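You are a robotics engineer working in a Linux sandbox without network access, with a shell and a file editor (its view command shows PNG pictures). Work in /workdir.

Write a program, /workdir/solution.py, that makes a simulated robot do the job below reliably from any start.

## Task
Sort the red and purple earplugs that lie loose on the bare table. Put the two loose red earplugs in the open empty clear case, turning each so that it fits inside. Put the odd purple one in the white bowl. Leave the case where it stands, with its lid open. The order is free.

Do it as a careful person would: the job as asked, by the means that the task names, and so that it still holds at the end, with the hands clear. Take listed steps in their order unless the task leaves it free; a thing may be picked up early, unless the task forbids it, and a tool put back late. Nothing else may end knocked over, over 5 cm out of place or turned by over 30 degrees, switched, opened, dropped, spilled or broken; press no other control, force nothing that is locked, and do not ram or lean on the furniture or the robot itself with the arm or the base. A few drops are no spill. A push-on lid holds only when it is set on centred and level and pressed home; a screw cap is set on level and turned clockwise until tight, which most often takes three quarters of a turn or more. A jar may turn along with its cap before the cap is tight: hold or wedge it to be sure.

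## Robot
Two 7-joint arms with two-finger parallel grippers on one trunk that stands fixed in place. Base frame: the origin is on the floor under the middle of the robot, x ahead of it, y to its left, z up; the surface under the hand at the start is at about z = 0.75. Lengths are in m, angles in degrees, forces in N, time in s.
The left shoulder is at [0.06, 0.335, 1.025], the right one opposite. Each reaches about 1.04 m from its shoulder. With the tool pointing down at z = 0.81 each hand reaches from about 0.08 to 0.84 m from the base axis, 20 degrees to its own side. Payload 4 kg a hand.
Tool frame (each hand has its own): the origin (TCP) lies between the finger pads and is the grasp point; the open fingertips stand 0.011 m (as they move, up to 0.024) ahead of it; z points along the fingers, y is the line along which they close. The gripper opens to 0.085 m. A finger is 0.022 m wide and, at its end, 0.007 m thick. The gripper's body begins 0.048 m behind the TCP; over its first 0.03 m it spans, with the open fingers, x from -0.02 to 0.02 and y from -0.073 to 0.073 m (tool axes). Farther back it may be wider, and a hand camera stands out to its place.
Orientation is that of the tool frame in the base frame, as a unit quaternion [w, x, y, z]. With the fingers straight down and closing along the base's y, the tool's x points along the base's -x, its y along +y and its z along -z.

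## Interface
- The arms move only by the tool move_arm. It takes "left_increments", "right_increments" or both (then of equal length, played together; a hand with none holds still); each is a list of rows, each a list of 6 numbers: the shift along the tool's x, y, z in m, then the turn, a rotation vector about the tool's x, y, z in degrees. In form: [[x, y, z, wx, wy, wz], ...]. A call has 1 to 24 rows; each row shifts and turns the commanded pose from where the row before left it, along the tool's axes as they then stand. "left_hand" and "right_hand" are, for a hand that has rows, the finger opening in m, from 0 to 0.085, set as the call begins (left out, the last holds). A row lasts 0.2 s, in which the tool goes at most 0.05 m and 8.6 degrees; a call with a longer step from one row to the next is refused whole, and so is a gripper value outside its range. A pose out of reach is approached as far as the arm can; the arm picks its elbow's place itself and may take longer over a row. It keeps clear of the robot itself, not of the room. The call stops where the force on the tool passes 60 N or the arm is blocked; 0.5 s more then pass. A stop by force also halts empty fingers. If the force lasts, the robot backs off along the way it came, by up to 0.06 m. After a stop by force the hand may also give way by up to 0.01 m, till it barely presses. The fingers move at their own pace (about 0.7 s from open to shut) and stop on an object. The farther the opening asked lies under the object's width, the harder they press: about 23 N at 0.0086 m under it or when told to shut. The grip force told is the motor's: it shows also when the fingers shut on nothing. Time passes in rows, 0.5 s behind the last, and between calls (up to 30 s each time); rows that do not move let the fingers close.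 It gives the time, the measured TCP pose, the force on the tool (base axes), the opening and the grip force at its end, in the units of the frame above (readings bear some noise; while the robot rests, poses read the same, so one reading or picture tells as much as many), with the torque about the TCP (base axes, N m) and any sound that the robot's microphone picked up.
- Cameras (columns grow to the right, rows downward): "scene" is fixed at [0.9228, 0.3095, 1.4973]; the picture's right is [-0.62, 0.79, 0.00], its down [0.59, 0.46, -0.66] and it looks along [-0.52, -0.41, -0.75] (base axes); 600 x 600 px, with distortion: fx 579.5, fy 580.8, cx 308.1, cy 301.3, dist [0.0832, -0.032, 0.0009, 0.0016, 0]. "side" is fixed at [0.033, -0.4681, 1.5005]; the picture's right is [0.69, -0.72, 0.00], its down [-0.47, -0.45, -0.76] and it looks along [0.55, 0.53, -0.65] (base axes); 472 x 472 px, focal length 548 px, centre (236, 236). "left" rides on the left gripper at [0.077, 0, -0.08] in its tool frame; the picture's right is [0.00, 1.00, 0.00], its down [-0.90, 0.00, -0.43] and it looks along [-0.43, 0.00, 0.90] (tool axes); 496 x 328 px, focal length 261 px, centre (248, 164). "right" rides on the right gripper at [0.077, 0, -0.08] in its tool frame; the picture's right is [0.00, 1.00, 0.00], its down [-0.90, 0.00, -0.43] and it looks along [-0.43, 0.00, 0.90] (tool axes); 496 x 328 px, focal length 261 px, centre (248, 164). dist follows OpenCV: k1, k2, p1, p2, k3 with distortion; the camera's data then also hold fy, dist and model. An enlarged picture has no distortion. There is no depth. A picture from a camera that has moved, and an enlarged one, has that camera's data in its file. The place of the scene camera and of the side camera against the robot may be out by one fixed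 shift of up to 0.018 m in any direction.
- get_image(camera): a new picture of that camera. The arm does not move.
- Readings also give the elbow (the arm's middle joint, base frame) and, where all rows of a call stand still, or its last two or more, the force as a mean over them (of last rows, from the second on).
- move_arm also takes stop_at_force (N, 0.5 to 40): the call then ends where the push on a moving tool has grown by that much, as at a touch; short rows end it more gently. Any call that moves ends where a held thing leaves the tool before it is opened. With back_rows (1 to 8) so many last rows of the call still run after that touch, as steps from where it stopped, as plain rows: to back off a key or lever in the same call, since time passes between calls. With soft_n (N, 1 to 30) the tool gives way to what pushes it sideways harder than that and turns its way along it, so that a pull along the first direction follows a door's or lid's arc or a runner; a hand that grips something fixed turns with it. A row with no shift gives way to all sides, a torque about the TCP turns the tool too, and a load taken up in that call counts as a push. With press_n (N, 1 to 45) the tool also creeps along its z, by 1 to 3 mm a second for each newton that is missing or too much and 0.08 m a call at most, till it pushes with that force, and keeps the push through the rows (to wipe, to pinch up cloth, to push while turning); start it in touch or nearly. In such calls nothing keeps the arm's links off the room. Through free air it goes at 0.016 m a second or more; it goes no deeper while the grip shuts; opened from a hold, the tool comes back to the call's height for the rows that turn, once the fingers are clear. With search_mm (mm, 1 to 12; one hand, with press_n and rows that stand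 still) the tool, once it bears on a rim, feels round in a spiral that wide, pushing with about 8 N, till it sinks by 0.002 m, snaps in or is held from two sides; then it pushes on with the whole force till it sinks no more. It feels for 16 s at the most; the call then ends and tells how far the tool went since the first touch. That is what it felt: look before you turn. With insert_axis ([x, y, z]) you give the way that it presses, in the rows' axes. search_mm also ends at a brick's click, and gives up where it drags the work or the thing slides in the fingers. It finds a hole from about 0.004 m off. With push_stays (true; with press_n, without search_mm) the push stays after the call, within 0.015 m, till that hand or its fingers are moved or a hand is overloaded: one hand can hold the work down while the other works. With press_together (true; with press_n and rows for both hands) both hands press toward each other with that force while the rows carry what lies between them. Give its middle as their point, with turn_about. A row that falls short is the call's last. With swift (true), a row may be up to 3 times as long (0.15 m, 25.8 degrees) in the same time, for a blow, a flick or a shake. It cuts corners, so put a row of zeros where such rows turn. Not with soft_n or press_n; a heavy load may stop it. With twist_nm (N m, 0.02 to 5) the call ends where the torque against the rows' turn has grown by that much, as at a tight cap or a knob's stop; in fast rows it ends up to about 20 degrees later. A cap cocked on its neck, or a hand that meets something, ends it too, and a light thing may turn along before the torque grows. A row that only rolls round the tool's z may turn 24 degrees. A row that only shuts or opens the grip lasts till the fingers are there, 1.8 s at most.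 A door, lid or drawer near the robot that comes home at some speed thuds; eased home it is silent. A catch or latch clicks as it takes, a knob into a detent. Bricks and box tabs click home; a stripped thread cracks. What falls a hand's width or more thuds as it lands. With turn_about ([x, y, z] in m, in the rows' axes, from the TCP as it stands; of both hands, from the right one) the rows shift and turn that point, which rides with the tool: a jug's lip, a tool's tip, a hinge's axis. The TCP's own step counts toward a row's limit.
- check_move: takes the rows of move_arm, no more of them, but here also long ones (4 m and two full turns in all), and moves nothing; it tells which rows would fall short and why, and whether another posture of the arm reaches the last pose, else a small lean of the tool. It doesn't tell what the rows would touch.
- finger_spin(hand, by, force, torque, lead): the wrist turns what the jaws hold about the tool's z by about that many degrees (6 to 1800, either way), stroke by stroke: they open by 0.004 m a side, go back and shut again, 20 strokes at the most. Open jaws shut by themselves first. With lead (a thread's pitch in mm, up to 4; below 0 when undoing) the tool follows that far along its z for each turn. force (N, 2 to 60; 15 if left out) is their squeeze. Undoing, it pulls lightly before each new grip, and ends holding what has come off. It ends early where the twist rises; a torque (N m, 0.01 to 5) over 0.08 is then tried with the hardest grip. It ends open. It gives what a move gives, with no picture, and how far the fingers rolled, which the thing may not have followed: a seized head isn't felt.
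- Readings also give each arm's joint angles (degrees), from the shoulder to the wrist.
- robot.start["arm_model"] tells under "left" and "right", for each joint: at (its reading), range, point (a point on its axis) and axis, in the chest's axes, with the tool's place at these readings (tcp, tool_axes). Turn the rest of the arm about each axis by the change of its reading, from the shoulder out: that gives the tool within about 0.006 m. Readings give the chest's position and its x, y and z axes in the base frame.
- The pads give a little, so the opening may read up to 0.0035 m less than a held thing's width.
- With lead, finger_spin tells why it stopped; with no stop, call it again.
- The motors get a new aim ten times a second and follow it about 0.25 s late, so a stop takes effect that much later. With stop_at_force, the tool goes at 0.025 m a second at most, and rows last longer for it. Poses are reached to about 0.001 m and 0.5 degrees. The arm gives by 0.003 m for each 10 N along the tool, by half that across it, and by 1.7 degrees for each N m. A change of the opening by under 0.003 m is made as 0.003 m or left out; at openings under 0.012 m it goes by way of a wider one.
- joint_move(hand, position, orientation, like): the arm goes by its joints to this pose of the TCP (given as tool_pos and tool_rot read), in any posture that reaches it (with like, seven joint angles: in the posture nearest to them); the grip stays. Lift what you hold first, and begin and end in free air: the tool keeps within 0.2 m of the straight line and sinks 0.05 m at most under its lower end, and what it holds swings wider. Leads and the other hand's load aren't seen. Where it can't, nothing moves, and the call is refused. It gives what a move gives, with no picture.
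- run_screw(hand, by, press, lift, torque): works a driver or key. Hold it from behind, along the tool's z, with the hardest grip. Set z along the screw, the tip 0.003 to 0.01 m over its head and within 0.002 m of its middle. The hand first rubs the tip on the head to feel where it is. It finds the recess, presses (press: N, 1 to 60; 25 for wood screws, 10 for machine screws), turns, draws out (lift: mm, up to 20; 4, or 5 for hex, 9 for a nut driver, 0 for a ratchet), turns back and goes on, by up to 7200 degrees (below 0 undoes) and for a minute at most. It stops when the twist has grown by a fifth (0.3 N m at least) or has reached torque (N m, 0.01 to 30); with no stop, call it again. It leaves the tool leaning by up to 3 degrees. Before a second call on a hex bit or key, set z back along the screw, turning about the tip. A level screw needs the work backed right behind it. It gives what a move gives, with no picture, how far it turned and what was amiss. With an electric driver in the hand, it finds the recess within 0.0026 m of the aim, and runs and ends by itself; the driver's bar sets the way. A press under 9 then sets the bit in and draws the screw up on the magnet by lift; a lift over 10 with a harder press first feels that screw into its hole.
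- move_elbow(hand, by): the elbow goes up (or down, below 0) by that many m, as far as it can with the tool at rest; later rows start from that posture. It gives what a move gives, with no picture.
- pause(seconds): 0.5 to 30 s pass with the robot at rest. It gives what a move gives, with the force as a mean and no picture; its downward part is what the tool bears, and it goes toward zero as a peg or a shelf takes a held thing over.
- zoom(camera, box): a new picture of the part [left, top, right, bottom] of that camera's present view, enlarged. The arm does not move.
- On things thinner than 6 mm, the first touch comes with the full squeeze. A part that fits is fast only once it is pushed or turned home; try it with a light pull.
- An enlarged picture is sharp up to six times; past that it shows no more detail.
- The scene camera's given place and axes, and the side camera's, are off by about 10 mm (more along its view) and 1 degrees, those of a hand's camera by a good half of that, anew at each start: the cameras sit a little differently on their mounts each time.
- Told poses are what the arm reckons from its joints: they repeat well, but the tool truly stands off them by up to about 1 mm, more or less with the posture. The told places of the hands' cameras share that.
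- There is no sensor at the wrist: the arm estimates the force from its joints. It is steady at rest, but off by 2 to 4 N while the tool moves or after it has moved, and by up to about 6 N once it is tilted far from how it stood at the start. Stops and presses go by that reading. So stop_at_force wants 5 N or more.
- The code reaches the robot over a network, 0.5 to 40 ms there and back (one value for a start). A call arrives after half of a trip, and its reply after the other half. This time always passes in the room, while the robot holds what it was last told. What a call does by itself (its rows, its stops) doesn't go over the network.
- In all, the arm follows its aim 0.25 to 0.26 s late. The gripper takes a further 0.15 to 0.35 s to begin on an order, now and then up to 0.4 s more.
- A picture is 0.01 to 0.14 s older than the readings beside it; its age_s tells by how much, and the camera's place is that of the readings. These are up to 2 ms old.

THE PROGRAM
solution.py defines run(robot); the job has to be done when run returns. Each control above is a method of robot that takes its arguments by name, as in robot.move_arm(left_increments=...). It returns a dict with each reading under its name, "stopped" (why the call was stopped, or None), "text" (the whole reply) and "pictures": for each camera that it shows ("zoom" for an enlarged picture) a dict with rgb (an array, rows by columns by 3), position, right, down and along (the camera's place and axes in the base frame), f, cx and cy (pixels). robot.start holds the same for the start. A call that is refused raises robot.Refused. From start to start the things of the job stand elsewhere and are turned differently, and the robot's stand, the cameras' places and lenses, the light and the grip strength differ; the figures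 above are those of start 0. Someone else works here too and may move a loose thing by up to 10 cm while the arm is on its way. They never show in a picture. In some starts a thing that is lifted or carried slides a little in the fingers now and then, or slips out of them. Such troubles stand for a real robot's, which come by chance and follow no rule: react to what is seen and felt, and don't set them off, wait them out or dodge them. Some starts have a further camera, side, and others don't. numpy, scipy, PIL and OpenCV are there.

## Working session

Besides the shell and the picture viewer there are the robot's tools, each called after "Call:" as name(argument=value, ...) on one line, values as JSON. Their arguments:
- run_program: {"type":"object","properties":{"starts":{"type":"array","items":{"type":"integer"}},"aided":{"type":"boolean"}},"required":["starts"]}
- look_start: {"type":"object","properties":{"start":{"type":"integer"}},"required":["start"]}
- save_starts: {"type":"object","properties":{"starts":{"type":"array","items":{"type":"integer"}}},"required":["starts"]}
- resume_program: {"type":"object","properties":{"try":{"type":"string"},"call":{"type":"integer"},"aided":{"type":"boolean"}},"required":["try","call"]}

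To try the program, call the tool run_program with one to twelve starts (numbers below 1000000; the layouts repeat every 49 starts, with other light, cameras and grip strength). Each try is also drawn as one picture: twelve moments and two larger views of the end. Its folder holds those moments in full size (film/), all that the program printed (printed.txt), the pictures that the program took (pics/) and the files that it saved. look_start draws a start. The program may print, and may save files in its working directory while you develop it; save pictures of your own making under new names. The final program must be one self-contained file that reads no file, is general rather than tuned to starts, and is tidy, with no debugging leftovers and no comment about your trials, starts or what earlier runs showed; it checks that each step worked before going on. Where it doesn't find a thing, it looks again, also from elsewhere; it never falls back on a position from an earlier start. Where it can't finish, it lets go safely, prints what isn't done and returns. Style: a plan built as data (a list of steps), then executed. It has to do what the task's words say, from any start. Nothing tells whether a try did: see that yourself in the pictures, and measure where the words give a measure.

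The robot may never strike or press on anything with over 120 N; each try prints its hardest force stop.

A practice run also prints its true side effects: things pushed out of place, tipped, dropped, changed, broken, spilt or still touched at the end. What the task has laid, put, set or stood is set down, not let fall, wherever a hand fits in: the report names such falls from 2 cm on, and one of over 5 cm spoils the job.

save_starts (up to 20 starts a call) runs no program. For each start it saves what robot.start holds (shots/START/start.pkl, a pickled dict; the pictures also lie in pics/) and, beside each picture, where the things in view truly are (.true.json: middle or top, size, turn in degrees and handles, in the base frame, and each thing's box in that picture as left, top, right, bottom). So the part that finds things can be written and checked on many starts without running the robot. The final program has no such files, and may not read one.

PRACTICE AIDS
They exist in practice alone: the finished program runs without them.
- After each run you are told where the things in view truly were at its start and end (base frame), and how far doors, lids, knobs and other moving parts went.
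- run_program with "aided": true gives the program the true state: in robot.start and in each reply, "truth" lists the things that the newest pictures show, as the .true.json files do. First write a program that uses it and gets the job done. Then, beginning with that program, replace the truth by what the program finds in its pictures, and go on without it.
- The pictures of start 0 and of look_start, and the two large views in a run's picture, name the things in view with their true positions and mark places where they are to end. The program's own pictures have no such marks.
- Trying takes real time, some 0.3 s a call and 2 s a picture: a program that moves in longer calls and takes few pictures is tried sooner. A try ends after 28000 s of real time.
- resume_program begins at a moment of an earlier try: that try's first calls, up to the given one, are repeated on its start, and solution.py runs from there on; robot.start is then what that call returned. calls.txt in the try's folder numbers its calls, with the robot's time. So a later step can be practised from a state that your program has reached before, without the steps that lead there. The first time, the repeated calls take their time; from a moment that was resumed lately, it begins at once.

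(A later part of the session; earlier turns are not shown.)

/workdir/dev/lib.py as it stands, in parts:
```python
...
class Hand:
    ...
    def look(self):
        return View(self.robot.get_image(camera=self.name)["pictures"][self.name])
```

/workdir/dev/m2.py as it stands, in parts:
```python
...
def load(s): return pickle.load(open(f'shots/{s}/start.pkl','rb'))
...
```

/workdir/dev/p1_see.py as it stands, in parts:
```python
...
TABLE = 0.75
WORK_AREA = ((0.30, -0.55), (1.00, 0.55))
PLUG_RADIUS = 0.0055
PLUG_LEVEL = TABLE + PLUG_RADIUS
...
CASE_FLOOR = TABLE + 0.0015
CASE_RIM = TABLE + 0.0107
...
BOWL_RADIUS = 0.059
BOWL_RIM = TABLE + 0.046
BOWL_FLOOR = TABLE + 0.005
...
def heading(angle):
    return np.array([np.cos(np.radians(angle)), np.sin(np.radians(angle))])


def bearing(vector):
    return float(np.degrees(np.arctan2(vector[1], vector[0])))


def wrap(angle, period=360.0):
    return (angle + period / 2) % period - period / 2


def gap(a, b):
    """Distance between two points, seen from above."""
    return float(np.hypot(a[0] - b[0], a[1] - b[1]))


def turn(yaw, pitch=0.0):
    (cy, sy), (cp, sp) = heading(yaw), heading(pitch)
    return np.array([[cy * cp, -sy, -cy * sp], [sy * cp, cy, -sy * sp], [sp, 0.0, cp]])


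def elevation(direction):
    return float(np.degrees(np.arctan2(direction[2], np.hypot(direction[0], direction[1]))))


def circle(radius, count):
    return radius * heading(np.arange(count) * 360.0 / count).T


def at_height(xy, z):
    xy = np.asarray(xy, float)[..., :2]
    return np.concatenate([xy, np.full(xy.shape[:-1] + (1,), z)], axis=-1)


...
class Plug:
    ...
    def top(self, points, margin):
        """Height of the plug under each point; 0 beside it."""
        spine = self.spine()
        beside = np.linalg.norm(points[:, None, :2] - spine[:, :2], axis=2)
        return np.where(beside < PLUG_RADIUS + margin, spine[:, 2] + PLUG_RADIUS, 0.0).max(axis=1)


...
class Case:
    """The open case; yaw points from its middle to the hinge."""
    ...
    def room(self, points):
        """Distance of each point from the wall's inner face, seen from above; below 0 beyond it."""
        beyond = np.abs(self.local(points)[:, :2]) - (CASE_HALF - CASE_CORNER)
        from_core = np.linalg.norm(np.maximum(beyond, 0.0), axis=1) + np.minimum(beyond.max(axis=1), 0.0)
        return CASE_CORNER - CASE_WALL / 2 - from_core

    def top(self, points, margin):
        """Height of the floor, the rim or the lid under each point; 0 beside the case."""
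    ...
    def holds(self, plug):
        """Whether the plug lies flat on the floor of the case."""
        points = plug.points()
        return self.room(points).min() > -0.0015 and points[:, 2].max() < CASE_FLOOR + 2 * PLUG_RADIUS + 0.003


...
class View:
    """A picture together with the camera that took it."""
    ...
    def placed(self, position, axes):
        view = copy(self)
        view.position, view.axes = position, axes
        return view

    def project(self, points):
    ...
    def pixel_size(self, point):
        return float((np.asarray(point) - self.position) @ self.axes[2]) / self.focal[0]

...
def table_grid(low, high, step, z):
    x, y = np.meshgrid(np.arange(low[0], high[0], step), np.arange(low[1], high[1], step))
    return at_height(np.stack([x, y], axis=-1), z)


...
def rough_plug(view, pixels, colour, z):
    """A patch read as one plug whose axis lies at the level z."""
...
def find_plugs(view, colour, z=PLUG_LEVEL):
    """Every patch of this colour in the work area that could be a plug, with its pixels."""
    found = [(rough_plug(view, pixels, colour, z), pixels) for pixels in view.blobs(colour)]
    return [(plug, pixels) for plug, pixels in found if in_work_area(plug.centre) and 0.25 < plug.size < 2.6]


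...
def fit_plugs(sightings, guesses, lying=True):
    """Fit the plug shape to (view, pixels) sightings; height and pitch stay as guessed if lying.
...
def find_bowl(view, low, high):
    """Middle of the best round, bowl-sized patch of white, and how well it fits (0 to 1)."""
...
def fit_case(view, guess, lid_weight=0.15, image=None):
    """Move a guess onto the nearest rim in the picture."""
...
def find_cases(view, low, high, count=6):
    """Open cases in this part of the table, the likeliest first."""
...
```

```bash
cd /workdir && cat > dev/p2_hand.py <<'E'


# ---------------------------------------------------------------- moving

TIP_AHEAD = 0.0243  # of the TCP, at small openings
FINGER_WIDTH = 0.022
FINGER_THICKNESS = 0.007
WRIST_BEHIND = 0.334  # the fingertips
ARM_SPAN = 0.722  # from shoulder to wrist, with the elbow still a little bent
TOUCH_FORCE = 8.0
TRAVEL_HEIGHT = TABLE + 0.06
PARK = np.array([0.36, 0.48, 1.0])  # of the left hand; the right one is opposite
PARK_EXIT = np.array([0.45, 0.28, 0.95])
PARK_POSTURE = [-20, 10, 0, 105, 0, 65, 20]
CALIBRATION_LOOKS = ((0, (0.03, 0.0, 0.16)), (0, (0.0, 0.08, 0.08)), (75, (0.05, 0.05, 0.07)), (75, (0.0, 0.0, 0.06)),
                     (0, (0.0, 0.0, 0.06)), (-75, (0.0, 0.0, 0.06)), (-75, (0.05, -0.05, 0.07)))  # (yaw, offset)


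class Setback(Exception):
    """A step did not work out as it should."""


@dataclass
class Pose:
    """The point between the fingertips, the hand camera's bearing, and the fingers' lean from straight down."""
    tip: np.ndarray
    yaw: float = 0.0
    lean: np.ndarray = field(default_factory=lambda: np.zeros(2))

    @classmethod
    def from_reading(cls, position, quaternion):
        axes = Rotation.from_quat(np.roll(quaternion, -1)).as_matrix()
        fingers = axes[:, 2]
        lean = (90.0 + elevation(fingers)) * heading(bearing(fingers))
        upright = Rotation.from_rotvec([-lean[1], lean[0], 0.0], degrees=True).apply(axes[:, 0])
        return cls(position + TIP_AHEAD * fingers, bearing(upright), lean)

    @classmethod
    def tilted(cls, yaw, pitch, roll):
        """At the origin, leaning by pitch about the line along which the fingers close and by roll across it."""
        return cls(np.zeros(3), wrap(yaw), pitch * heading(yaw) + roll * heading(yaw + 90))

    @cached_property
    def axes(self):
        tilt = Rotation.from_rotvec([self.lean[1], -self.lean[0], 0.0], degrees=True).as_matrix()
        return tilt @ turn(self.yaw) * [1.0, -1.0, -1.0]

    @property
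    def tcp(self):
        return self.tip - TIP_AHEAD * self.axes[:, 2]

    def world(self, local):
        return self.tip + np.asarray(local) @ self.axes.T

    def local(self, points):
        return (np.asarray(points) - self.tip) @ self.axes

    def shifted(self, shift):
        return Pose(self.tip + shift, self.yaw, self.lean)

    def under(self, z):
        """How far the lower corner of the fingertips lies under this height."""
        return max(0.0, z - self.tip[2] + FINGER_WIDTH / 2 * np.hypot(*self.axes[:2, 2]))

    def raised_to(self, z):
        return self.shifted([0.0, 0.0, self.under(z)])

    def backed_up_to(self, z):
        return self.shifted(self.axes[:, 2] * self.under(z) / self.axes[2, 2])


def rows_between(start, end, step):
    """Rows for move_arm that lead straight from one pose to another."""
    a, b = (np.array([*pose.tip, pose.yaw, *pose.lean]) for pose in (start, end))
    count = int(np.ceil(max(np.linalg.norm((b - a)[:3]) / step, np.linalg.norm((b - a)[3:]) / 6.0, 1.0)))
    poses = [Pose(values[:3], values[3], values[4:]) for values in np.linspace(a, b, count + 1)]
    return [[*(p.axes.T @ (q.tcp - p.tcp)).tolist(),
             *Rotation.from_matrix(p.axes.T @ q.axes).as_rotvec(degrees=True).tolist()]
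            for p, q in zip(poses, poses[1:])]


class Hand:
    """One arm with its gripper and its camera."""

    REST = [[0.0] * 6] * 2

    def __init__(self, robot, name):
        self.robot, self.name = robot, name
        self.mirror = np.array([1.0, 1.0 if name == "left" else -1.0, 1.0])
        self.reading = robot.start
        self.shoulder = robot.start["chest position"] + self.mirror * [0.06, 0.333, 0.0]
        self.lens = View(robot.start["pictures"][name])
        self.mount = self.pose.local(self.lens.position), self.lens.axes @ self.pose.axes
        self.calibrated = False
        self.parked = False

    @property
    def pose(self):
        return Pose.from_reading(self.reading[f"{self.name}_tool_pos"], self.reading[f"{self.name}_tool_rot"])

    @property
    def opening(self):
        return self.reading[f"{self.name}_gripper_width"]

    def call(self, control, **arguments):
        try:
            self.reading = getattr(self.robot, control)(**arguments)
        except self.robot.Refused as refusal:
            raise Setback(f"{control} was refused: {refusal}") from None
        return self.reading

    def reaches(self, pose):
        return np.linalg.norm(pose.world([0.0, 0.0, -WRIST_BEHIND]) - self.shoulder) < ARM_SPAN

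    def leaning(self, point, pose_for):
        """The first of pose_for(lean) that is in reach, as the fingers lean ever farther out toward the point."""
        poses = (pose_for(lean * heading(bearing(point - self.shoulder))) for lean in range(50))
        pose = next(filter(self.reaches, poses), None)
        if pose is None:
            raise Setback(f"the {self.name} hand cannot reach {point.round(2)}")
        return pose

    def aimed_at(self, point, offset, yaw=0.0, height=TRAVEL_HEIGHT):
        """The most upright pose that has the point at this offset from the fingertips."""
        def pose_for(lean):
            pose = Pose(point, yaw, lean)
            return pose.shifted(-pose.axes @ offset).backed_up_to(height)
        return self.leaning(point, pose_for)

    def above(self, pose, height):
        return self.leaning(pose.tip, lambda lean: Pose(pose.tip, pose.yaw, pose.lean + lean).raised_to(height))

    def play(self, rows, **options):
        """Run the rows; False if they were stopped."""
        return not any(self.call("move_arm", **{f"{self.name}_increments": rows[first:first + 24]},
                                 **options)["stopped"] for first in range(0, len(rows), 24))

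    def move(self, *poses, step=0.04, tolerance=0.004):
        """Go through these poses and settle on the last one."""
        self.parked = False
        for _ in range(3):
            legs = zip((self.pose, *poses), poses)
            if not self.play([row for leg in legs for row in rows_between(*leg, step)] + self.REST):
                raise Setback(f"the {self.name} hand was stopped: {self.reading['stopped']}")
            poses = poses[-1:]
            miss = np.linalg.norm(self.pose.tip - poses[0].tip)
            if miss < tolerance:
                return
        if miss > tolerance + 0.002:
            raise Setback(f"the {self.name} hand fell {1000 * miss:.0f} mm short")

    def travel(self, goal, height=TRAVEL_HEIGHT, **options):
        """Go up to the height, across, and down to the goal."""
        way = [self.above(pose, height) for pose in (self.pose, goal) if pose.under(height) > 0.002]
        if self.parked:
            way.insert(0, Pose(self.mirror * PARK_EXIT))
        self.move(*way, goal, **options)

    def descend(self, goal):
        """Go down gently, no farther than the first touch; returns how far the goal still is."""
        remaining = self.pose.tip - goal.tip
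        near = goal.shifted(remaining * min(1.0, 0.006 / np.linalg.norm(remaining)))
        for pose, step in ((near, 0.004), (goal, 0.002)):
            if not self.play(rows_between(self.pose, pose, step) + self.REST, stop_at_force=TOUCH_FORCE):
                break
        return float(np.linalg.norm(self.pose.tip - goal.tip))

    def set_opening(self, opening):
        self.play(self.REST, **{f"{self.name}_hand": opening})

    def go_to_park(self):
        self.call("joint_move", hand=self.name, position=(self.mirror * PARK).tolist(),
                  orientation=[0.0, 1.0, 0.0, 0.0], like=PARK_POSTURE)
        self.parked = True

    def withdraw(self):
        if not self.parked:
            self.travel(Pose(self.mirror * PARK_EXIT), tolerance=0.02)
            self.go_to_park()

    def mounted(self, view, pose=None, mount=None):
        pose, (place, axes) = pose or self.pose, mount or self.mount
        return view.placed(pose.world(place), axes @ pose.axes.T)

    def look(self):
        return self.mounted(View(self.call("get_image", camera=self.name)["pictures"][self.name]))

    def zoom(self, point, radius):
        """An enlarged picture of what lies within the radius round the point."""
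        lens = self.mounted(self.lens)
        whole = np.array(lens.rgb.shape[1::-1])
        size = whole * np.clip(2 * radius / abs(lens.pixel_size(point)) / whole[1], 0.2, 1.0)
        corner = np.clip(lens.project(point) - size / 2, 0, whole - size)
        box = [int(edge) for edge in (*corner, *(corner + size))]
        return self.mounted(View(self.call("zoom", camera=self.name, box=box)["pictures"]["zoom"]))

    def calibrate(self, plug):
        """Find out how the camera really sits, from where one plug shows as the hand moves round it."""
        shots = []
        for yaw, offset in CALIBRATION_LOOKS:
            self.travel(self.aimed_at(plug.centre, offset, yaw))
            view = self.zoom(plug.centre, 0.045)
            found = [(gap(seen.centre, plug.centre), pixels.mean(axis=0))
                     for seen, pixels in find_plugs(view, plug.colour) if seen.doubt < 2]
            if not found:
                raise Setback(f"the {plug.colour} earplug is no longer where it was")
            shots.append((view, self.pose, min(found, key=lambda pair: pair[0])[1]))

        def mount_for(values):
            place, axes = self.mount
            return place + values[:3] / 1000, Rotation.from_rotvec(values[3:6], degrees=True).as_matrix() @ axes

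        def misses(values):
            centre, mount = at_height(plug.centre[:2] + values[6:] / 1000, PLUG_LEVEL), mount_for(values)
            views = [(self.mounted(view, pose, mount), pixel) for view, pose, pixel in shots]
            return np.array([(view.project(centre) - pixel) * view.pixel_size(centre) * 1000 for view, pixel in views])

        stiffness = np.array([0.02] * 3 + [0.2] * 3 + [0.0] * 2)
        fit = optimize.least_squares(lambda values: np.append(misses(values), stiffness * values), np.zeros(8),
                                     loss="soft_l1", f_scale=0.3)
        debug("calibration", self.name, fit.x, np.linalg.norm(misses(fit.x), axis=1))
        if np.sort(np.linalg.norm(misses(fit.x), axis=1))[-2] > 0.9:
            raise Setback(f"the pictures of the {plug.colour} earplug do not agree")
        self.mount, self.calibrated = mount_for(fit.x), True
E
cat > dev/p3_job.py <<'E'


# ---------------------------------------------------------------- planning grips and releases

MAX_YAW = 105.0
ACROSS = (0.022, 0.007)  # (opening before the grip, opening asked in it)
ENDWISE = (0.036, 0.018)
RELEASE_PLAY = 0.008
CLEARANCE = 0.0017
SLOT_OFFSET = 0.0075


def finger_points(narrow, wide):
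    """Points on the fingers' ends as they go from one opening to another, in tool axes from the fingertips."""
    across = np.linspace(narrow / 2, wide / 2 + FINGER_THICKNESS, 5)
    return np.array(list(product(np.linspace(-FINGER_WIDTH / 2, FINGER_WIDTH / 2, 9), [*across, *-across],
                                 (0.0, -0.012))))


def gripper_points(opening):
    """Points on the outside of the whole gripper and its camera, in tool axes from the fingertips."""
    half = opening / 2
    levels = ((0.011, half + 0.007, 0.005), (0.011, half + 0.014, 0.019), (0.013, half + 0.014, 0.035),
              (0.018, half + 0.03, 0.046), (0.02, 0.063, 0.085), (0.06, 0.025, 0.09))  # (x, y, way back)
    body = [[i * x, j * y, -back] for x, y, back in levels for i, j in product((-1, 0, 1), repeat=2) if i or j]
    return np.array(body + [[0.095, y, -0.095] for y in (-0.025, 0.025)])


@dataclass
class Ground:
    """What lies under the fingers: a floor, perhaps with the case and other plugs on it."""
    floor: float
    case: Case = None
    plugs: tuple = ()

    def height(self, points):
        things = [thing for thing in (self.case, *self.plugs) if thing is not None]
        return np.max([np.full(len(points), self.floor)] + [thing.top(points, 0.0012) for thing in things], axis=0)

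    def lowest(self, pose, local):
        """The pose moved up or down till these points of the tool just clear the ground."""
        points = pose.world(local)
        return pose.shifted([0.0, 0.0, (self.height(points) + CLEARANCE - points[:, 2]).max()])


@dataclass
class Grip:
    pose: Pose
    opening: float
    squeeze: float
    held: Plug  # in tool axes from the fingertips, once the fingers have squared it up
    square: bool  # whether the plug will lie neatly between the pads
    cost: float


def seen_free(views, points):
    """Whether some picture shows bare table right behind each point."""
    return np.any([view.sample(view.wood, points) > 0.5 for view in views], axis=0)


def grip_choices():
    """(cost, jaws, yaw from the plug's axis, pitch, roll) of the ways to take a plug, the plainest first."""
    choices = [((skew / 10) ** 2 + abs(pitch) / 10 + (roll / 4) ** 2 + extra, jaws, skew + side, pitch, roll)
               for jaws, sides, extra in ((ACROSS, (0, 180), 0), (ENDWISE, (90, 270), 12))
               for side, skew, pitch, roll in product(sides, range(-21, 22, 7), range(-42, 43, 3), range(-9, 10, 3))]
    return sorted(choices)


def plan_grip(hand, plug, ground, views):
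    """The best grip on the plug for this hand, or None."""
    best = None
    for base_cost, (opening, squeeze), twist, pitch, roll in grip_choices():
        if best and best.cost <= base_cost:
            break
        aim = Pose.tilted(plug.yaw + twist, pitch, roll).shifted(plug.centre)
        if abs(aim.yaw) > MAX_YAW or not hand.reaches(aim):
            continue
        across = (opening, squeeze) == ACROSS
        skew = abs(wrap(twist + (0 if across else 90), 180))
        opening += 0.0003 * skew
        fingers = finger_points(squeeze, opening)
        for slide in (0.0, -0.004, 0.004, -0.008, 0.008):
            pose = ground.lowest(aim.shifted(at_height(slide * heading(aim.yaw), 0.0)), fingers)
            x, _, z = pose.local(plug.spine() if across else plug.centre[None]).T
            hold = np.mean(np.clip(-z / 0.0035, 0.0, 1.0) * np.clip((FINGER_WIDTH / 2 - np.abs(x)) / 0.002, 0.0, 1.0))
            body = pose.world(gripper_points(opening))
            risk = np.clip((BOWL_RIM + 0.004 - body[:, 2]) / 0.02, 0.0, 1.0) * ~seen_free(views, body)
            cost = base_cost + abs(aim.yaw) / 90 + 5 * (1 - hold) + 0.4 * risk.sum()
            if hold > 0.15 and hand.reaches(pose) and (best is None or cost < best.cost):
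                axis = plug.axis @ pose.axes * ([1, 0, 1] if across else [0, 1, 0])
                held = Plug(plug.colour, pose.local(plug.centre) * [1, 0, 1], bearing(axis), elevation(axis))
                best = Grip(pose, opening, squeeze, held, across and skew < 15, cost)
    return best


def plan_release(hand, grip, places, ground, max_tilt):
    """The best pose that has the held plug just over one of the (point, yaw, cost) places, or None."""
    held, best = grip.held, (np.inf, None)
    fingers = finger_points(grip.squeeze, grip.squeeze + RELEASE_PLAY + 0.002)
    for (point, yaw, extra), side, pitch, roll in product(places, (0, 180), range(-39, 40, 3), range(-21, 22, 3)):
        cost = extra + abs(pitch) / 15 + abs(roll) / 7
        if cost >= best[0] or abs(wrap(yaw + side - held.yaw)) > MAX_YAW:
            continue
        pose = Pose.tilted(yaw + side - held.yaw, pitch, roll)
        pose = Pose.tilted(pose.yaw + wrap(yaw - bearing(pose.axes @ held.axis), 180), pitch, roll)
        tilt = abs(elevation(pose.axes @ held.axis))
        cost += tilt / 5 + abs(pose.yaw) / 180
        pose = ground.lowest(pose.shifted(point - pose.axes @ held.centre), fingers)
        pose = pose.shifted([0.0, 0.0, max(0.0, ground.floor + CLEARANCE - pose.world(held.points())[:, 2].min())])
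        cost += 300 * (pose.world(held.centre)[2] - ground.floor)
        if tilt <= max_tilt and cost < best[0] and hand.reaches(pose):
            best = cost, pose
    return best[1]


def free_slots(case, packed):
    """(point, yaw, cost) of the places in the case where the next plug fits best."""
    if not packed:
        return [(case.centre + at_height(side * SLOT_OFFSET * heading(case.yaw + twist + 90), 0.0),
                 case.yaw + twist, twist / 90) for twist in (0, 90) for side in (-1, 1)]
    outline = np.array([[x, y, 0.0] for x in (-0.0116, 0.0116) for y in (-PLUG_RADIUS, PLUG_RADIUS)])
    neighbour = packed[0].spine()[:, :2]
    slots = []
    for twist, along, aside in product(range(-20, 21, 4), np.arange(-3, 4) / 1000, np.arange(-20, 21) / 2000):
        yaw = packed[0].yaw + twist
        point = case.centre + turn(yaw) @ [along, aside, 0.0]
        spine = point[:2] + np.linspace(-0.009, 0.009, 7)[:, None] * heading(yaw)
        between = np.linalg.norm(spine[:, None] - neighbour, axis=2).min() - 2 * PLUG_RADIUS
        to_wall = case.room(point + outline @ turn(yaw).T).min()
        slots.append((min(between, to_wall) + 0.1 * (between + to_wall) - 0.02 * abs(along), point, yaw))
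    _, point, yaw = max(slots, key=lambda slot: slot[0])
    debug("slot", 1000 * _, 1000 * case.local(point), wrap(yaw - case.yaw, 180))
    return [(point, yaw, 0.0)]


# ---------------------------------------------------------------- the job

ATTEMPTS = 8
OVERVIEW = (0.04, 0.0, 0.19)  # where a thing lies from the fingertips, for a wide look
CLOSE_LOOKS = ((-45, (0.015, 0.0, 0.06)), (45, (0.015, 0.0, 0.06)))  # (yaw, offset)
SWEEP = ((0.52, 0.0), (0.74, 0.0), (0.74, 0.28), (0.52, 0.28), (0.52, -0.25), (0.74, -0.25),
         (0.88, -0.12), (0.88, 0.15), (0.40, 0.15), (0.40, -0.15), (0.62, 0.45))
CARRY_HEIGHT = TABLE + 0.047
HANDOVER = np.array([0.54, 0.0])  # in easy reach of both hands
CASE_SURE = 0.07
BOWL_SURE = 0.3


@dataclass
class Step:
    goal: str
    colour: str
    home: str
    count: int  # of plugs in this colour that lie in the home after the step


PLAN = [
    Step("the purple earplug in the white bowl", "purple", "bowl", 1),
    Step("the first red earplug in the case", "red", "case", 1),
    Step("the second red earplug in the case", "red", "case", 2),
]


def plugs_near(views, colour, point, radius, level):
    """The one or two plugs near the point, located in space from several pictures."""
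    sightings, sizes = [], []
    for view in views:
        found = [pair for pair in find_plugs(view, colour, point[2]) if gap(pair[0].centre, point) < radius]
        if not found:
            return []
        sightings.append((view, np.vstack([pixels for _, pixels in found])))
        sizes.append(sum(plug.size for plug, _ in found))
    view, pixels = sightings[int(np.argmax(sizes))]
    splits = [[pixels]]
    if max(sizes) > 1.55:
        sides = [(pixels - pixels.mean(axis=0)) @ heading(angle) > 0 for angle in (0, 45, 90, 135)]
        splits = [[pixels[side], pixels[~side]] for side in sides]
    fits = [fit_plugs(sightings, [rough_plug(view, part, colour, point[2]) for part in split], lying=False)
            for split in splits]
    plugs, misfit = min(fits, key=lambda fit: fit[1])
    debug("plugs", colour, np.round(sizes, 2), "misfit", round(misfit, 2), plugs)
    if misfit > 0.9:
        raise Setback(f"the {colour} earplug does not show clearly")
    if all(abs(plug.centre[2] - level) < 0.0025 and abs(plug.pitch) < 12 for plug in plugs):
        plugs, _ = fit_plugs(sightings, [replace(plug, centre=at_height(plug.centre, level), pitch=0.0)
                                         for plug in plugs])
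    return plugs


class Job:
    """What is known of the table, and the deeds that the steps are made of."""

    def __init__(self, robot):
        self.robot = robot
        self.hands = [Hand(robot, "left"), Hand(robot, "right")]
        self.overviews = []
        self.leads = {"red": [], "purple": [], "case": [], "bowl": []}  # where to look first
        self.case = self.bowl = None
        self.at_home = {"case": [], "bowl": []}  # plugs last seen lying in their home
        self.carrier = self.grip = None

    # -- finding things

    def take(self, hand):
        for other in self.hands:
            if other is not hand:
                other.withdraw()
        return hand

    def handiest(self, point):
        return self.take(min(self.hands, key=lambda hand: gap(hand.shoulder, point) + 0.12 * hand.parked))

    def overview(self, hand, point):
        hand.travel(hand.aimed_at(at_height(point, TABLE), OVERVIEW), tolerance=0.01)
        self.overviews.append(hand.look())
        return self.overviews[-1]

    def is_sorted(self, plug):
        if plug.colour == "purple":
            return self.bowl is not None and gap(plug.centre, self.bowl) < BOWL_RADIUS
        return any(gap(plug.centre, packed.centre) < 0.02 for packed in self.at_home["case"])

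    def loose_plugs(self, view, colour):
        return [plug for plug, _ in find_plugs(view, colour) if plug.doubt < 2 and not self.is_sorted(plug)]

    def survey(self, kinds):
        """Note where the fixed cameras show these kinds of things."""
        for hand in self.hands:
            hand.withdraw()
        views = [View(self.robot.get_image(camera=camera)["pictures"][camera])
                 for camera in ("scene", "side") if camera in self.robot.start["pictures"]]
        for kind in kinds:
            self.leads[kind] = []
            for view in views:
                if kind == "case":
                    places = [case.centre for case in find_cases(view, *WORK_AREA)[:6]]
                elif kind == "bowl":
                    places = [find_bowl(view, *WORK_AREA)[0]]
                else:
                    places = [plug.centre for plug in sorted(self.loose_plugs(view, kind), key=lambda p: p.doubt)]
                for place in places:
                    if all(gap(place, lead) > 0.05 for lead in self.leads[kind]):
                        self.leads[kind].append(place)
        debug("leads", self.leads)

    def places_to_look(self, kind):
        """Where the thing was last seen, then where the fixed cameras see it, then all over the table."""
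        yield from list(self.leads[kind])
        self.survey([kind])
        yield from list(self.leads[kind])
        yield from (at_height(place, TABLE) for place in SWEEP)

    def remember(self, kind, place):
        self.leads[kind] = [place] + [lead for lead in self.leads[kind] if gap(lead, place) > 0.03]

    def find_plug(self, colour):
        for lead in self.places_to_look(colour):
            plugs = self.loose_plugs(self.overview(self.handiest(lead), lead), colour)
            self.leads[colour] = [other for other in self.leads[colour] if other is not lead]
            if plugs:
                plugs.sort(key=lambda plug: plug.doubt + 5 * gap(plug.centre, lead), reverse=True)
                for plug in plugs:
                    self.remember(colour, plug.centre)
                return plugs[-1]
        raise Setback(f"no loose {colour} earplug is to be seen")

    def close_looks(self, hand, point, radius):
        views = []
        for yaw, offset in CLOSE_LOOKS:
            hand.travel(hand.aimed_at(point, offset, yaw))
            views.append(hand.zoom(point, radius))
        return views

    def inspect_bowl(self, hand):
        """Locate the bowl and see whether the purple plug lies in it."""
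        for lead in self.places_to_look("bowl"):
            view = self.overview(self.take(hand), lead)
            centre, score = find_bowl(view, lead[:2] - 0.15, lead[:2] + 0.15)
            debug("bowl", centre, score)
            if score > BOWL_SURE:
                self.bowl = centre
                self.remember("bowl", centre)
                self.at_home["bowl"] = [plug for plug, _ in find_plugs(view, "purple", BOWL_FLOOR + PLUG_RADIUS)
                                        if gap(plug.centre, centre) < BOWL_RADIUS - 0.015 and plug.doubt < 2]
                return
        raise Setback("the white bowl is not to be seen")

    def case_near(self, hand, point):
        """The case, if two close pictures show it at the point; the red plugs in or on it are noted too."""
        views = self.close_looks(hand, at_height(point, CASE_RIM), 0.05)
        guesses = [case for view in views for case in find_cases(view, point[:2] - 0.02, point[:2] + 0.02, 3)]
        if not guesses:
            return None
        pairs = [[fit_case(view, guess, 1.0) for view in views] for guess in guesses]
        guess = max(pairs, key=lambda pair: pair[0].score + pair[1].score)[0]
        a, b = (fit_case(view, guess) for view in views)
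        debug("case", a, b, sorted({round(p[0].score + p[1].score, 2) for p in pairs})[-4:])
        if min(a.score, b.score) < CASE_SURE or gap(a.centre, b.centre) > 0.003:
            return None
        case = Case((a.centre + b.centre) / 2, (a.yaw + b.yaw) / 2, min(a.score, b.score))
        level = CASE_FLOOR + PLUG_RADIUS
        plugs = plugs_near(views, "red", at_height(case.centre, level), 0.024, level)
        self.at_home["case"] = [plug for plug in plugs if case.holds(plug)]
        self.astray = [plug for plug in plugs if not case.holds(plug)]
        return case

    def inspect_case(self, hand):
        """Locate the case and see which red plugs lie in it."""
        found = self.case and self.case_near(self.take(hand), self.case.centre)
        places = self.places_to_look("case")
        while not found:
            lead = next(places, None)
            if lead is None:
                raise Setback("the open case is not to be seen")
            view = self.overview(self.take(hand), lead)
            guesses = find_cases(view, lead[:2] - 0.15, lead[:2] + 0.15)
            debug("case guesses", guesses[:5])
            if guesses and guesses[0].score > CASE_SURE / 2:
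                found = self.case_near(hand, guesses[0].centre)
        self.case = found
        self.remember("case", found.centre)

    def inspect(self, hand, home):
        {"bowl": self.inspect_bowl, "case": self.inspect_case}[home](hand)

    # -- handling a plug

    def release_for(self, hand, grip, home):
        """The pose in which to let the held plug go in its home, or None if it cannot go there as it is held."""
        if home == "bowl":
            bowl = self.leads["bowl"][0]
            return plan_release(hand, grip, [(bowl, grip.held.yaw - 200 * bowl[1], 0.0)], Ground(BOWL_FLOOR + 0.002), 90)
        case, packed = self.case or Case(self.leads["case"][0], 0.0), self.at_home["case"]
        if grip.square:
            return plan_release(hand, grip, free_slots(case, packed), Ground(CASE_FLOOR, case, packed), 16)
        return None

    def best_hand(self, plug, home):
        """The hand that grips the plug best and, if one can, also takes it home without setting it down."""
        def trouble(hand):
            grip = plan_grip(hand, plug, Ground(TABLE), self.overviews[-1:])
            if grip is None:
                return 100 + gap(hand.shoulder, plug.centre)
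            release = self.leads[home] and self.release_for(hand, grip, home)
            return (grip.cost + (np.linalg.norm(release.lean) / 6 if release else 8)
                    + 1.5 * (not hand.calibrated) + 0.5 * hand.parked)
        return self.take(min(self.hands, key=trouble))

    def pick(self, hand, rough):
        """Measure the plug, grip it and lift it."""
        hand.set_opening(ACROSS[0])
        seen = self.loose_plugs(self.overview(hand, rough.centre), rough.colour)
        rough = min(seen, key=lambda plug: gap(plug.centre, rough.centre), default=rough)
        plugs = plugs_near(self.close_looks(hand, rough.centre, 0.04), rough.colour, rough.centre, 0.025, PLUG_LEVEL)
        if not plugs:
            raise Setback(f"the {rough.colour} earplug is no longer where it was")
        plug, *others = sorted(plugs, key=lambda plug: gap(plug.centre, rough.centre))
        self.remember(plug.colour, plug.centre)
        ground = Ground(max(TABLE, plug.points()[:, 2].min()), self.case, (*others, *self.at_home["case"]))
        grip = plan_grip(hand, plug, ground, self.overviews[-1:])
        debug("grip", grip, "plug", plug)
        if grip is None:
            raise Setback(f"the {hand.name} hand finds no grip on the {plug.colour} earplug")
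        hand.set_opening(grip.opening)
        hand.travel(grip.pose.backed_up_to(CARRY_HEIGHT))
        view = hand.zoom(plug.centre, 0.03)
        patches = [pixels for seen, pixels in find_plugs(view, plug.colour, plug.centre[2])
                   if gap(seen.centre, plug.centre) < 0.02]
        now = patches and fit_plugs([(view, np.vstack(patches))], [plug, *others])[0][0]
        if not now or gap(now.centre, plug.centre) > 0.004 or abs(wrap(now.yaw - plug.yaw, 180)) > 12:
            raise Setback(f"the {plug.colour} earplug has moved")
        debug("last look", 1000 * (now.centre - plug.centre))
        if hand.descend(grip.pose.shifted(now.centre - plug.centre)) > 0.004:
            raise Setback(f"the fingers met something beside the {plug.colour} earplug")
        debug("at grip", 1000 * (hand.pose.tip - grip.pose.tip), hand.reading["stopped"])
        self.carrier, self.grip = hand, grip
        hand.set_opening(grip.squeeze)
        debug("shut", hand.opening, hand.reading[hand.name + "_grip_force"])
        self.check_grip()
        hand.move(hand.above(hand.pose, CARRY_HEIGHT), step=0.015)
        self.check_grip()

    def check_grip(self):
        if self.carrier.opening < self.grip.squeeze + 0.0006:
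            raise Setback(f"the {self.grip.held.colour} earplug is not in the fingers")

    def carry(self, goal):
        """Take the held plug to the goal, low over the table unless the bowl is in the way."""
        hand = self.carrier
        way = np.linspace(hand.pose.tip, goal.tip, 30)
        in_the_way = any(gap(point, bowl) < BOWL_RADIUS + 0.04 for point in way for bowl in self.leads["bowl"][:1])
        hand.travel(goal, BOWL_RIM + 0.009 if in_the_way else CARRY_HEIGHT, step=0.025)
        self.check_grip()

    def release(self, pose):
        """Lower the held plug to the pose, let it go and lift the hand."""
        hand, grip = self.carrier, self.grip
        if hand.descend(pose) > 0.006:
            raise Setback(f"the {grip.held.colour} earplug could not be lowered all the way")
        debug("release", pose, 1000 * (hand.pose.tip - pose.tip), hand.opening, hand.reading["stopped"])
        self.remember(grip.held.colour, hand.pose.world(grip.held.centre))
        hand.set_opening(hand.opening + RELEASE_PLAY)
        self.carrier = self.grip = None
        hand.move(hand.above(hand.pose, TRAVEL_HEIGHT), step=0.012)

    def set_down(self, near):
        """Lay the held plug on a free part of the table, close to this place."""
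        spots = table_grid((0.44, -0.25), (0.70, 0.25), 0.01, TABLE).reshape(-1, 3)
        surroundings = spots[:, None] + at_height(np.vstack([circle(r, 16) for r in (0.01, 0.025, 0.04, 0.055)]), 0.0)
        cost = 3 * (1 - seen_free(self.overviews[-8:], surroundings).mean(axis=1))
        cost += np.linalg.norm(spots[:, :2] - near[:2], axis=1)
        for kind, distance in (("case", 0.1), ("bowl", 0.12)):
            cost += sum(np.linalg.norm(spots[:, :2] - lead[:2], axis=1) < distance for lead in self.leads[kind][:1])
        spot = spots[cost.argmin()]
        places = [(spot, self.grip.held.yaw + yaw, 0.0) for yaw in (-30, 0, 30)]
        pose = plan_release(self.carrier, self.grip, places, Ground(TABLE), 90)
        if pose is None:
            raise Setback("there is no place in reach to lay the earplug down")
        self.carry(pose.raised_to(CARRY_HEIGHT))
        self.release(pose)

    def put_in_bowl(self):
        hand, grip = self.carrier, self.grip
        self.carry(self.release_for(hand, grip, "bowl").raised_to(BOWL_RIM + 0.009))
        view = hand.look()
        centre, score = find_bowl(view, self.bowl[:2] - 0.05, self.bowl[:2] + 0.05)
        debug("bowl again", 1000 * (centre - self.bowl), score)
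        self.release(self.release_for(hand, grip, "bowl"))

    def put_in_case(self):
        hand, grip = self.carrier, self.grip
        pose = self.release_for(hand, grip, "case")
        self.carry(pose.backed_up_to(CARRY_HEIGHT).shifted(-0.02 * pose.axes[:, 0] * [1, 1, 0]))
        case = fit_case(hand.zoom(self.case.centre, 0.05), self.case)
        debug("case again", 1000 * (case.centre - self.case.centre), case.yaw - self.case.yaw, case.score)
        if case.score < CASE_SURE or gap(case.centre, self.case.centre) > 0.003:
            raise Setback("the case has moved")
        pose = pose.shifted(case.centre - self.case.centre)
        hand.move(pose.shifted([0.0, 0.0, 0.014]), step=0.015)
        keep("held", hand.zoom(hand.pose.tip, 0.025), hand.pose, grip.held)
        self.check_grip()
        self.release(pose)

    def let_go(self):
        """Free the hand after a setback."""
        hand, grip = self.carrier, self.grip
        if hand is None:
            return
        hand.play(hand.REST)
        if hand.opening < grip.squeeze + 0.0006:
            self.remember(grip.held.colour, at_height(hand.pose.tip, PLUG_LEVEL))
            self.carrier = self.grip = None
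            return
        self.set_down(hand.pose.tip)

    # -- carrying out the plan

    def is_done(self, step):
        return len(self.at_home[step.home]) >= step.count

    def attempt(self, step):
        plug = self.find_plug(step.colour)
        hand = self.best_hand(plug, step.home)
        if not hand.calibrated:
            hand.calibrate(plug)
        if getattr(self, step.home) is None:
            self.inspect(hand, step.home)
        self.pick(self.take(hand), plug)
        if self.release_for(hand, self.grip, step.home) is None:
            self.set_down(HANDOVER)
            return
        {"bowl": self.put_in_bowl, "case": self.put_in_case}[step.home]()
        self.inspect(hand, step.home)

    def carry_out(self, step):
        for _ in range(ATTEMPTS):
            if self.is_done(step):
                return
            try:
                self.attempt(step)
            except Setback as setback:
                print(f"{step.goal}: {setback}")
                self.let_go()


def run(robot):
    job = Job(robot)
    for hand in job.hands:
        hand.go_to_park()
        hand.set_opening(ACROSS[0])
    job.survey(job.leads)
    for step in PLAN:
        job.carry_out(step)
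    for hand in job.hands:
        hand.withdraw()
    for step in PLAN:
        print(f"{'done' if job.is_done(step) else 'NOT DONE'}: {step.goal}")
E
cat > dev/p0_debug.py <<'E'


# ---------------------------------------------------------------- dev only
import pickle as _pickle, time as _time
np.set_printoptions(suppress=True, precision=4, linewidth=250)
_LOG = []
def _fmt(a):
    if isinstance(a, Plug): return f"Plug({a.colour[0]} {(1000*a.centre).round(1)} yaw {wrap(a.yaw):.0f} pitch {a.pitch:.0f} doubt {a.doubt:.1f})"
    if isinstance(a, Case): return f"Case({(1000*a.centre[:2]).round(1)} yaw {wrap(a.yaw):.1f} s {a.score:.3f})"
    if isinstance(a, Pose): return f"Pose({(1000*a.tip).round(1)} yaw {a.yaw:.0f} lean {np.round(a.lean)})"
    if isinstance(a, Grip): return f"Grip({_fmt(a.pose)} open {a.opening:.3f} held {_fmt(a.held)} sq {a.square} cost {a.cost:.1f})"
    if isinstance(a, (list, tuple)): return "[" + ", ".join(_fmt(x) for x in a) + "]"
    if isinstance(a, dict): return "{" + ", ".join(f"{k}: {_fmt(x)}" for k, x in a.items()) + "}"
    if isinstance(a, np.ndarray): return str(a.round(3 if np.abs(a).max() < 1 and a.shape == (3,) else 2))
    if isinstance(a, float): return f"{a:.4g}"
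    return str(a)
_ROBOT = [None, 0, 0.0]
def debug(*a):
    with open("log.txt", "a") as f: f.write(f"[{_ROBOT[1]} t{_ROBOT[2]:.0f} c{_time.process_time():.0f}] " + " ".join(_fmt(x) for x in a) + "\n")
def keep(tag, view, *extra):
    _LOG.append((tag, {k: getattr(view, k) for k in ("rgb", "position", "axes", "focal", "middle", "distortion")}, [dict(vars(e)) if hasattr(e, "__dict__") else e for e in extra]))
    _pickle.dump(_LOG, open("keep.pkl", "wb"))
class _Spy:
    def __init__(s, robot): s.r = robot; s.start = robot.start; s.Refused = robot.Refused; s.seen = {}
    def __getattr__(s, name):
        def call(**k):
            r = getattr(s.r, name)(**k); _ROBOT[1] += 1; _ROBOT[2] = r.get("time", 0.0)
            if r.get("stopped"): debug("STOPPED", name, r["stopped"])
            return r
        return call
_run, _print = run, print
def print(*a):
    debug("PRINT", *a); _print(*a)
def run(robot):
    _run(_Spy(robot))
E
cat > dev/build.sh <<'E'
#!/bin/bash
cd /workdir
if [ "$1" = final ]; then
  cat dev/p1_see.py dev/p2_hand.py dev/p3_job.py | grep -vE '^\s*(debug|keep)\(' > solution.py
else
  cat dev/p1_see.py dev/p2_hand.py dev/p3_job.py dev/p0_debug.py $1 > solution.py
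fi
cp solution.py dev/lib.py; python3 -m py_compile solution.py; python3 -m pyflakes solution.py 2>/dev/null; wc -l solution.py
E
chmod +x dev/build.sh; sed -i 's/0.25 < plug.size < 2.6/0.25 < plug.size < 3.2/' dev/p1_see.py; dev/build.sh
cat > dev/t10.py <<'E'
# offline planner check on all known layouts
import sys,pickle,json,glob,time; sys.path.insert(0,'dev')
from lib import *; import lib
lib.debug=lambda *a:None
class R: pass
class Wood:
    wood=None
    def sample(s,i,p): return np.ones(p.shape[:-1])
for s in range(30):
    r=R(); r.start=pickle.load(open(f'shots/{s}/start.pkl','rb')); J=Job(r); J.overviews=[Wood()]; J.take=lambda h:h
    d=json.load(open(glob.glob(f'shots/{s}/pics/*scene*.true.json')[0])); d=d if isinstance(d,list) else d['things']
    c=[t for t in d if t['name']=='spare case'][0]; J.case=Case(at_height(c['centre'],CASE_RIM),c['yaw']+90); J.leads['case']=[J.case.centre]
    o=f'{s:2d} '; t0=time.time()
    for t in d:
        if t['name']=='earplug' and t['centre'][2]<0.7565:
            p=Plug('red',at_height(t['centre'],PLUG_LEVEL),t['yaw']); h=J.best_hand(p,'case'); g=plan_grip(h,p,Ground(TABLE,J.case),J.overviews); rel=J.release_for(h,g,'case')
            o+=f"| {h.name[0]} x{p.centre[0]:.2f} c{g.cost:.1f} L{np.linalg.norm(g.pose.lean):.0f} o{g.opening*1000:.0f} z{(g.pose.tip[2]-TABLE)*1000:.1f} "+(f"-> L{np.linalg.norm(rel.lean):.0f} z{(rel.world(g.held.centre)[2]-.757)*1000:.0f} " if rel else '-> STAGE ')
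    print(o,round(time.time()-t0,1))
E
python3 dev/t10.py
```

```text
1181 solution.py
 0 | l x0.57 c0.9 L0 o22 z1.7 -> L0 z9 | l x0.51 c1.2 L0 o22 z1.7 -> L0 z9 | l x0.68 c1.0 L0 o22 z1.7 -> L0 z9  12.1
 1 | l x0.48 c0.8 L0 o22 z1.7 -> L15 z7 | l x0.69 c1.0 L0 o22 z1.7 -> L15 z7 | l x0.69 c0.5 L0 o22 z1.7 -> L15 z7  17.4
 2 | r x0.53 c0.8 L0 o22 z1.7 -> L12 z8 | l x0.76 c1.0 L3 o22 z2.3 -> L12 z8 | l x0.61 c0.6 L0 o22 z1.7 -> L15 z7  17.2
 3 | l x0.52 c1.1 L0 o22 z1.7 -> L0 z9 | l x0.84 c4.3 L12 o24 z4.0 -> L12 z9 | l x0.68 c0.7 L0 o22 z1.7 -> L0 z9  13.5
 4 | l x0.71 c2.2 L3 o22 z2.6 -> L21 z6 | l x0.76 c2.6 L3 o22 z2.6 -> L21 z6 | l x0.62 c0.5 L0 o22 z1.7 -> L21 z7  14.9
 5 | l x0.53 c0.5 L0 o22 z1.7 -> L9 z8 | l x0.54 c0.8 L0 o22 z1.7 -> L9 z8 | l x0.53 c0.6 L0 o22 z1.7 -> L9 z8  10.6
 6 | l x0.59 c0.3 L0 o22 z1.7 -> L9 z8 | l x0.48 c1.1 L0 o22 z1.7 -> L9 z8 | l x0.69 c1.1 L0 o22 z1.7 -> L9 z8  10.5
 7 | r x0.80 c7.4 L24 o24 z6.2 -> L24 z9 | l x0.84 c6.9 L27 o22 z6.7 -> L27 z9 | l x0.54 c0.3 L0 o22 z1.7 -> L6 z8  12.6
 8 | r x0.55 c0.3 L0 o22 z1.7 -> L0 z9 | l x0.79 c5.7 L15 o24 z4.5 -> L15 z9 | l x0.48 c0.4 L0 o22 z1.7 -> L0 z9  9.3
 9 | r x0.62 c0.3 L0 o22 z1.7 -> L0 z9 | l x0.52 c0.9 L0 o22 z1.7 -> L0 z9 | l x0.83 c5.0 L15 o22 z4.5 -> L15 z9  13.4
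10 | r x0.85 c8.0 L30 o24 z7.2 -> L30 z9 | l x0.80 c7.1 L7 o24 z4.3 -> L3 z7 | l x0.63 c0.9 L0 o22 z1.7 -> L6 z8  16.3
11 | l x0.60 c1.1 L0 o22 z1.7 -> L0 z9 | l x0.84 c7.4 L27 o24 z6.7 -> L27 z9 | l x0.47 c0.9 L0 o22 z1.7 -> L0 z9  19.8
12 | r x0.78 c4.7 L15 o22 z4.5 -> L15 z9 | l x0.68 c0.5 L0 o22 z1.7 -> L6 z8 | l x0.71 c1.0 L0 o22 z1.7 -> L6 z8  23.8
13 | r x0.83 c8.5 L39 o22 z8.6 -> L39 z9 | l x0.73 c0.4 L0 o22 z1.7 -> L0 z9 | l x0.54 c0.2 L0 o22 z1.7 -> L0 z9  14.3
14 | r x0.68 c0.3 L0 o22 z1.7 -> L0 z9 | l x0.68 c0.8 L0 o22 z1.7 -> L0 z9 | l x0.53 c0.5 L0 o22 z1.7 -> L0 z9  10.4
15 | l x0.49 c1.1 L0 o22 z1.7 -> L9 z8 | l x0.73 c0.2 L0 o22 z1.7 -> L9 z8 | l x0.48 c1.2 L0 o22 z1.7 -> L9 z8  12.8
16 | l x0.60 c0.5 L0 o22 z1.7 -> L0 z9 | l x0.49 c1.1 L0 o22 z1.7 -> L0 z9 | l x0.49 c0.4 L0 o22 z1.7 -> L0 z9  10.8
17 | l x0.86 c7.5 L33 o22 z7.7 -> L33 z9 | l x0.51 c1.1 L0 o22 z1.7 -> L0 z9 | l x0.48 c0.4 L0 o22 z1.7 -> L0 z9  11.1
18 | r x0.47 c1.1 L0 o22 z1.7 -> L3 z10 | l x0.67 c0.4 L0 o22 z1.7 -> L21 z7 | l x0.74 c1.3 L3 o22 z2.3 -> L21 z7  10.5
19 | l x0.78 c5.1 L15 o22 z4.5 -> L15 z9 | l x0.54 c0.9 L0 o22 z1.7 -> L0 z9 | l x0.73 c0.3 L0 o22 z1.7 -> L0 z9  14.9
20 | l x0.68 c0.5 L0 o22 z1.7 -> L0 z9 | l x0.79 c3.8 L9 o24 z3.4 -> L9 z9 | l x0.48 c1.1 L0 o22 z1.7 -> L0 z9  10.6
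21 | r x0.88 c10.4 L39 o26 z8.6 -> L39 z9 | l x0.67 c1.0 L0 o22 z1.7 -> L3 z10 | l x0.68 c0.4 L0 o22 z1.7 -> L3 z10  10.0
22 | r x0.81 c6.6 L21 o24 z5.6 -> L21 z9 | l x0.76 c3.3 L4 o22 z3.2 -> L3 z8 | l x0.58 c1.0 L0 o22 z1.7 -> L0 z9  12.6
23 | r x0.71 c0.7 L0 o22 z1.7 -> L15 z7 | l x0.52 c0.4 L0 o22 z1.7 -> L15 z7 | l x0.58 c0.9 L0 o22 z1.7 -> L15 z7  12.1
24 | l x0.58 c1.0 L0 o22 z1.7 -> L0 z9 | l x0.88 c15.8 L24 o36 z6.2 -> STAGE | l x0.60 c0.6 L0 o22 z1.7 -> L0 z9  9.7
25 | r x0.54 c0.5 L0 o22 z1.7 -> L0 z9 | l x0.71 c0.9 L0 o22 z1.7 -> L6 z8 | l x0.78 c5.8 L15 o24 z4.5 -> L16 z8  13.4
26 | r x0.79 c6.9 L21 o24 z5.6 -> L21 z9 | r x0.63 c1.2 L0 o22 z1.7 -> L9 z8 | r x0.53 c1.7 L3 o22 z2.3 -> L9 z8  12.4
27 | l x0.48 c1.1 L0 o22 z1.7 -> L21 z8 | l x0.60 c0.5 L0 o22 z1.7 -> L21 z8 | l x0.67 c0.4 L0 o22 z1.7 -> L21 z8  10.3
28 | l x0.71 c0.3 L0 o22 z1.7 -> L0 z9 | l x0.78 c2.1 L6 o22 z2.8 -> L6 z9 | l x0.67 c0.2 L0 o22 z1.7 -> L0 z9  10.2
29 | l x0.71 c0.3 L0 o22 z1.7 -> L0 z9 | l x0.49 c1.0 L0 o22 z1.7 -> L0 z9 | l x0.54 c1.0 L0 o22 z1.7 -> L0 z9  7.5
```

```bash
cd /workdir && python3 - <<'E'
s=open('dev/p3_job.py').read()
a=s.index('def plan_release'); b=s.index('def free_slots')
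s=s[:a]+'''def plan_release(hand, grip, places, ground, max_tilt):
    """The best pose that has the held plug just over one of the (point, yaw, cost) places, or None."""
    held, choices = grip.held, []
    for (point, yaw, extra), side, pitch, roll in product(places, (0, 180), range(-39, 40, 3), range(-21, 22, 3)):
        if abs(wrap(yaw + side - held.yaw)) < MAX_YAW:
            pose = Pose.tilted(yaw + side + held.yaw, pitch, roll)
            axis = pose.axes @ held.axis
            if abs(elevation(axis)) <= max_tilt:
                cost = extra + abs(pitch) / 15 + abs(roll) / 8 + abs(elevation(axis)) / 6 + abs(pose.yaw) / 180
                choices.append((cost, point, pose.yaw + wrap(yaw - bearing(axis), 180), pitch, roll))
    fingers = finger_points(grip.squeeze, grip.squeeze + RELEASE_PLAY + 0.002)
    for _, point, *angles in sorted(choices, key=lambda choice: choice[0]):
        pose = Pose.tilted(*angles)
        pose = ground.lowest(pose.shifted(point - pose.axes @ held.centre), fingers)
        pose = pose.shifted([0.0, 0.0, max(0.0, ground.floor + CLEARANCE - pose.world(held.points())[:, 2].min())])
        if hand.reaches(pose):
            return pose
    return None


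'''+s[b:]
s=s.replace("abs(wrap(yaw + side - held.yaw)) < MAX_YAW","abs(wrap(yaw + side + held.yaw)) < MAX_YAW")
s=s.replace("[(bowl, grip.held.yaw - 200 * bowl[1], 0.0)]","[(bowl, -200 * bowl[1] - grip.held.yaw, 0.0)]")
s=s.replace("[(spot, self.grip.held.yaw + yaw, 0.0) for","[(spot, yaw - self.grip.held.yaw, 0.0) for")
open('dev/p3_job.py','w').write(s)
s=open('dev/p2_hand.py').read()
s=s.replace('''        tilt = Rotation.from_rotvec([self.lean[1], -self.lean[0], 0.0], degrees=True).as_matrix()
        return tilt @ turn(self.yaw) * [1.0, -1.0, -1.0]
''','''        way = bearing(self.lean)
        return turn(way, np.hypot(*self.lean)) @ turn(self.yaw - way) * [1.0, -1.0, -1.0]
''')
s=s.replace('''        lean = (90.0 + elevation(fingers)) * heading(bearing(fingers))
        upright = Rotation.from_rotvec([-lean[1], lean[0], 0.0], degrees=True).apply(axes[:, 0])
        return cls(position + TIP_AHEAD * fingers, bearing(upright), lean)
''','''        way, lean = bearing(fingers), 90.0 + elevation(fingers)
        return cls(position + TIP_AHEAD * fingers, wrap(way + bearing(axes[:, 0] @ turn(way, lean))),
                   lean * heading(way))
''')
open('dev/p2_hand.py','w').write(s)
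E
dev/build.sh; wc -l dev/p?_*.py; python3 - <<'E'
import sys; sys.path.insert(0,'/workdir/dev')
from lib import *
p=Pose(np.array([.5,.1,.8]),40,np.array([20.,-12.]))
R=Rotation.from_rotvec([p.lean[1],-p.lean[0],0],degrees=True).as_matrix()@turn(40)*[1,-1,-1]
print(np.abs(R-p.axes).max(), Pose.from_reading(p.tcp,np.roll(Rotation.from_matrix(p.axes).as_quat(),1)))
E
timeout 100 python3 dev/t10.py | head -5
```

```text
1181 solution.py
   35 dev/p0_debug.py
  425 dev/p1_see.py
  224 dev/p2_hand.py
  497 dev/p3_job.py
 1181 total
1.1102230246251565e-16 Pose(tip=array([0.5, 0.1, 0.8]), yaw=40.0, lean=array([ 20., -12.]))
```

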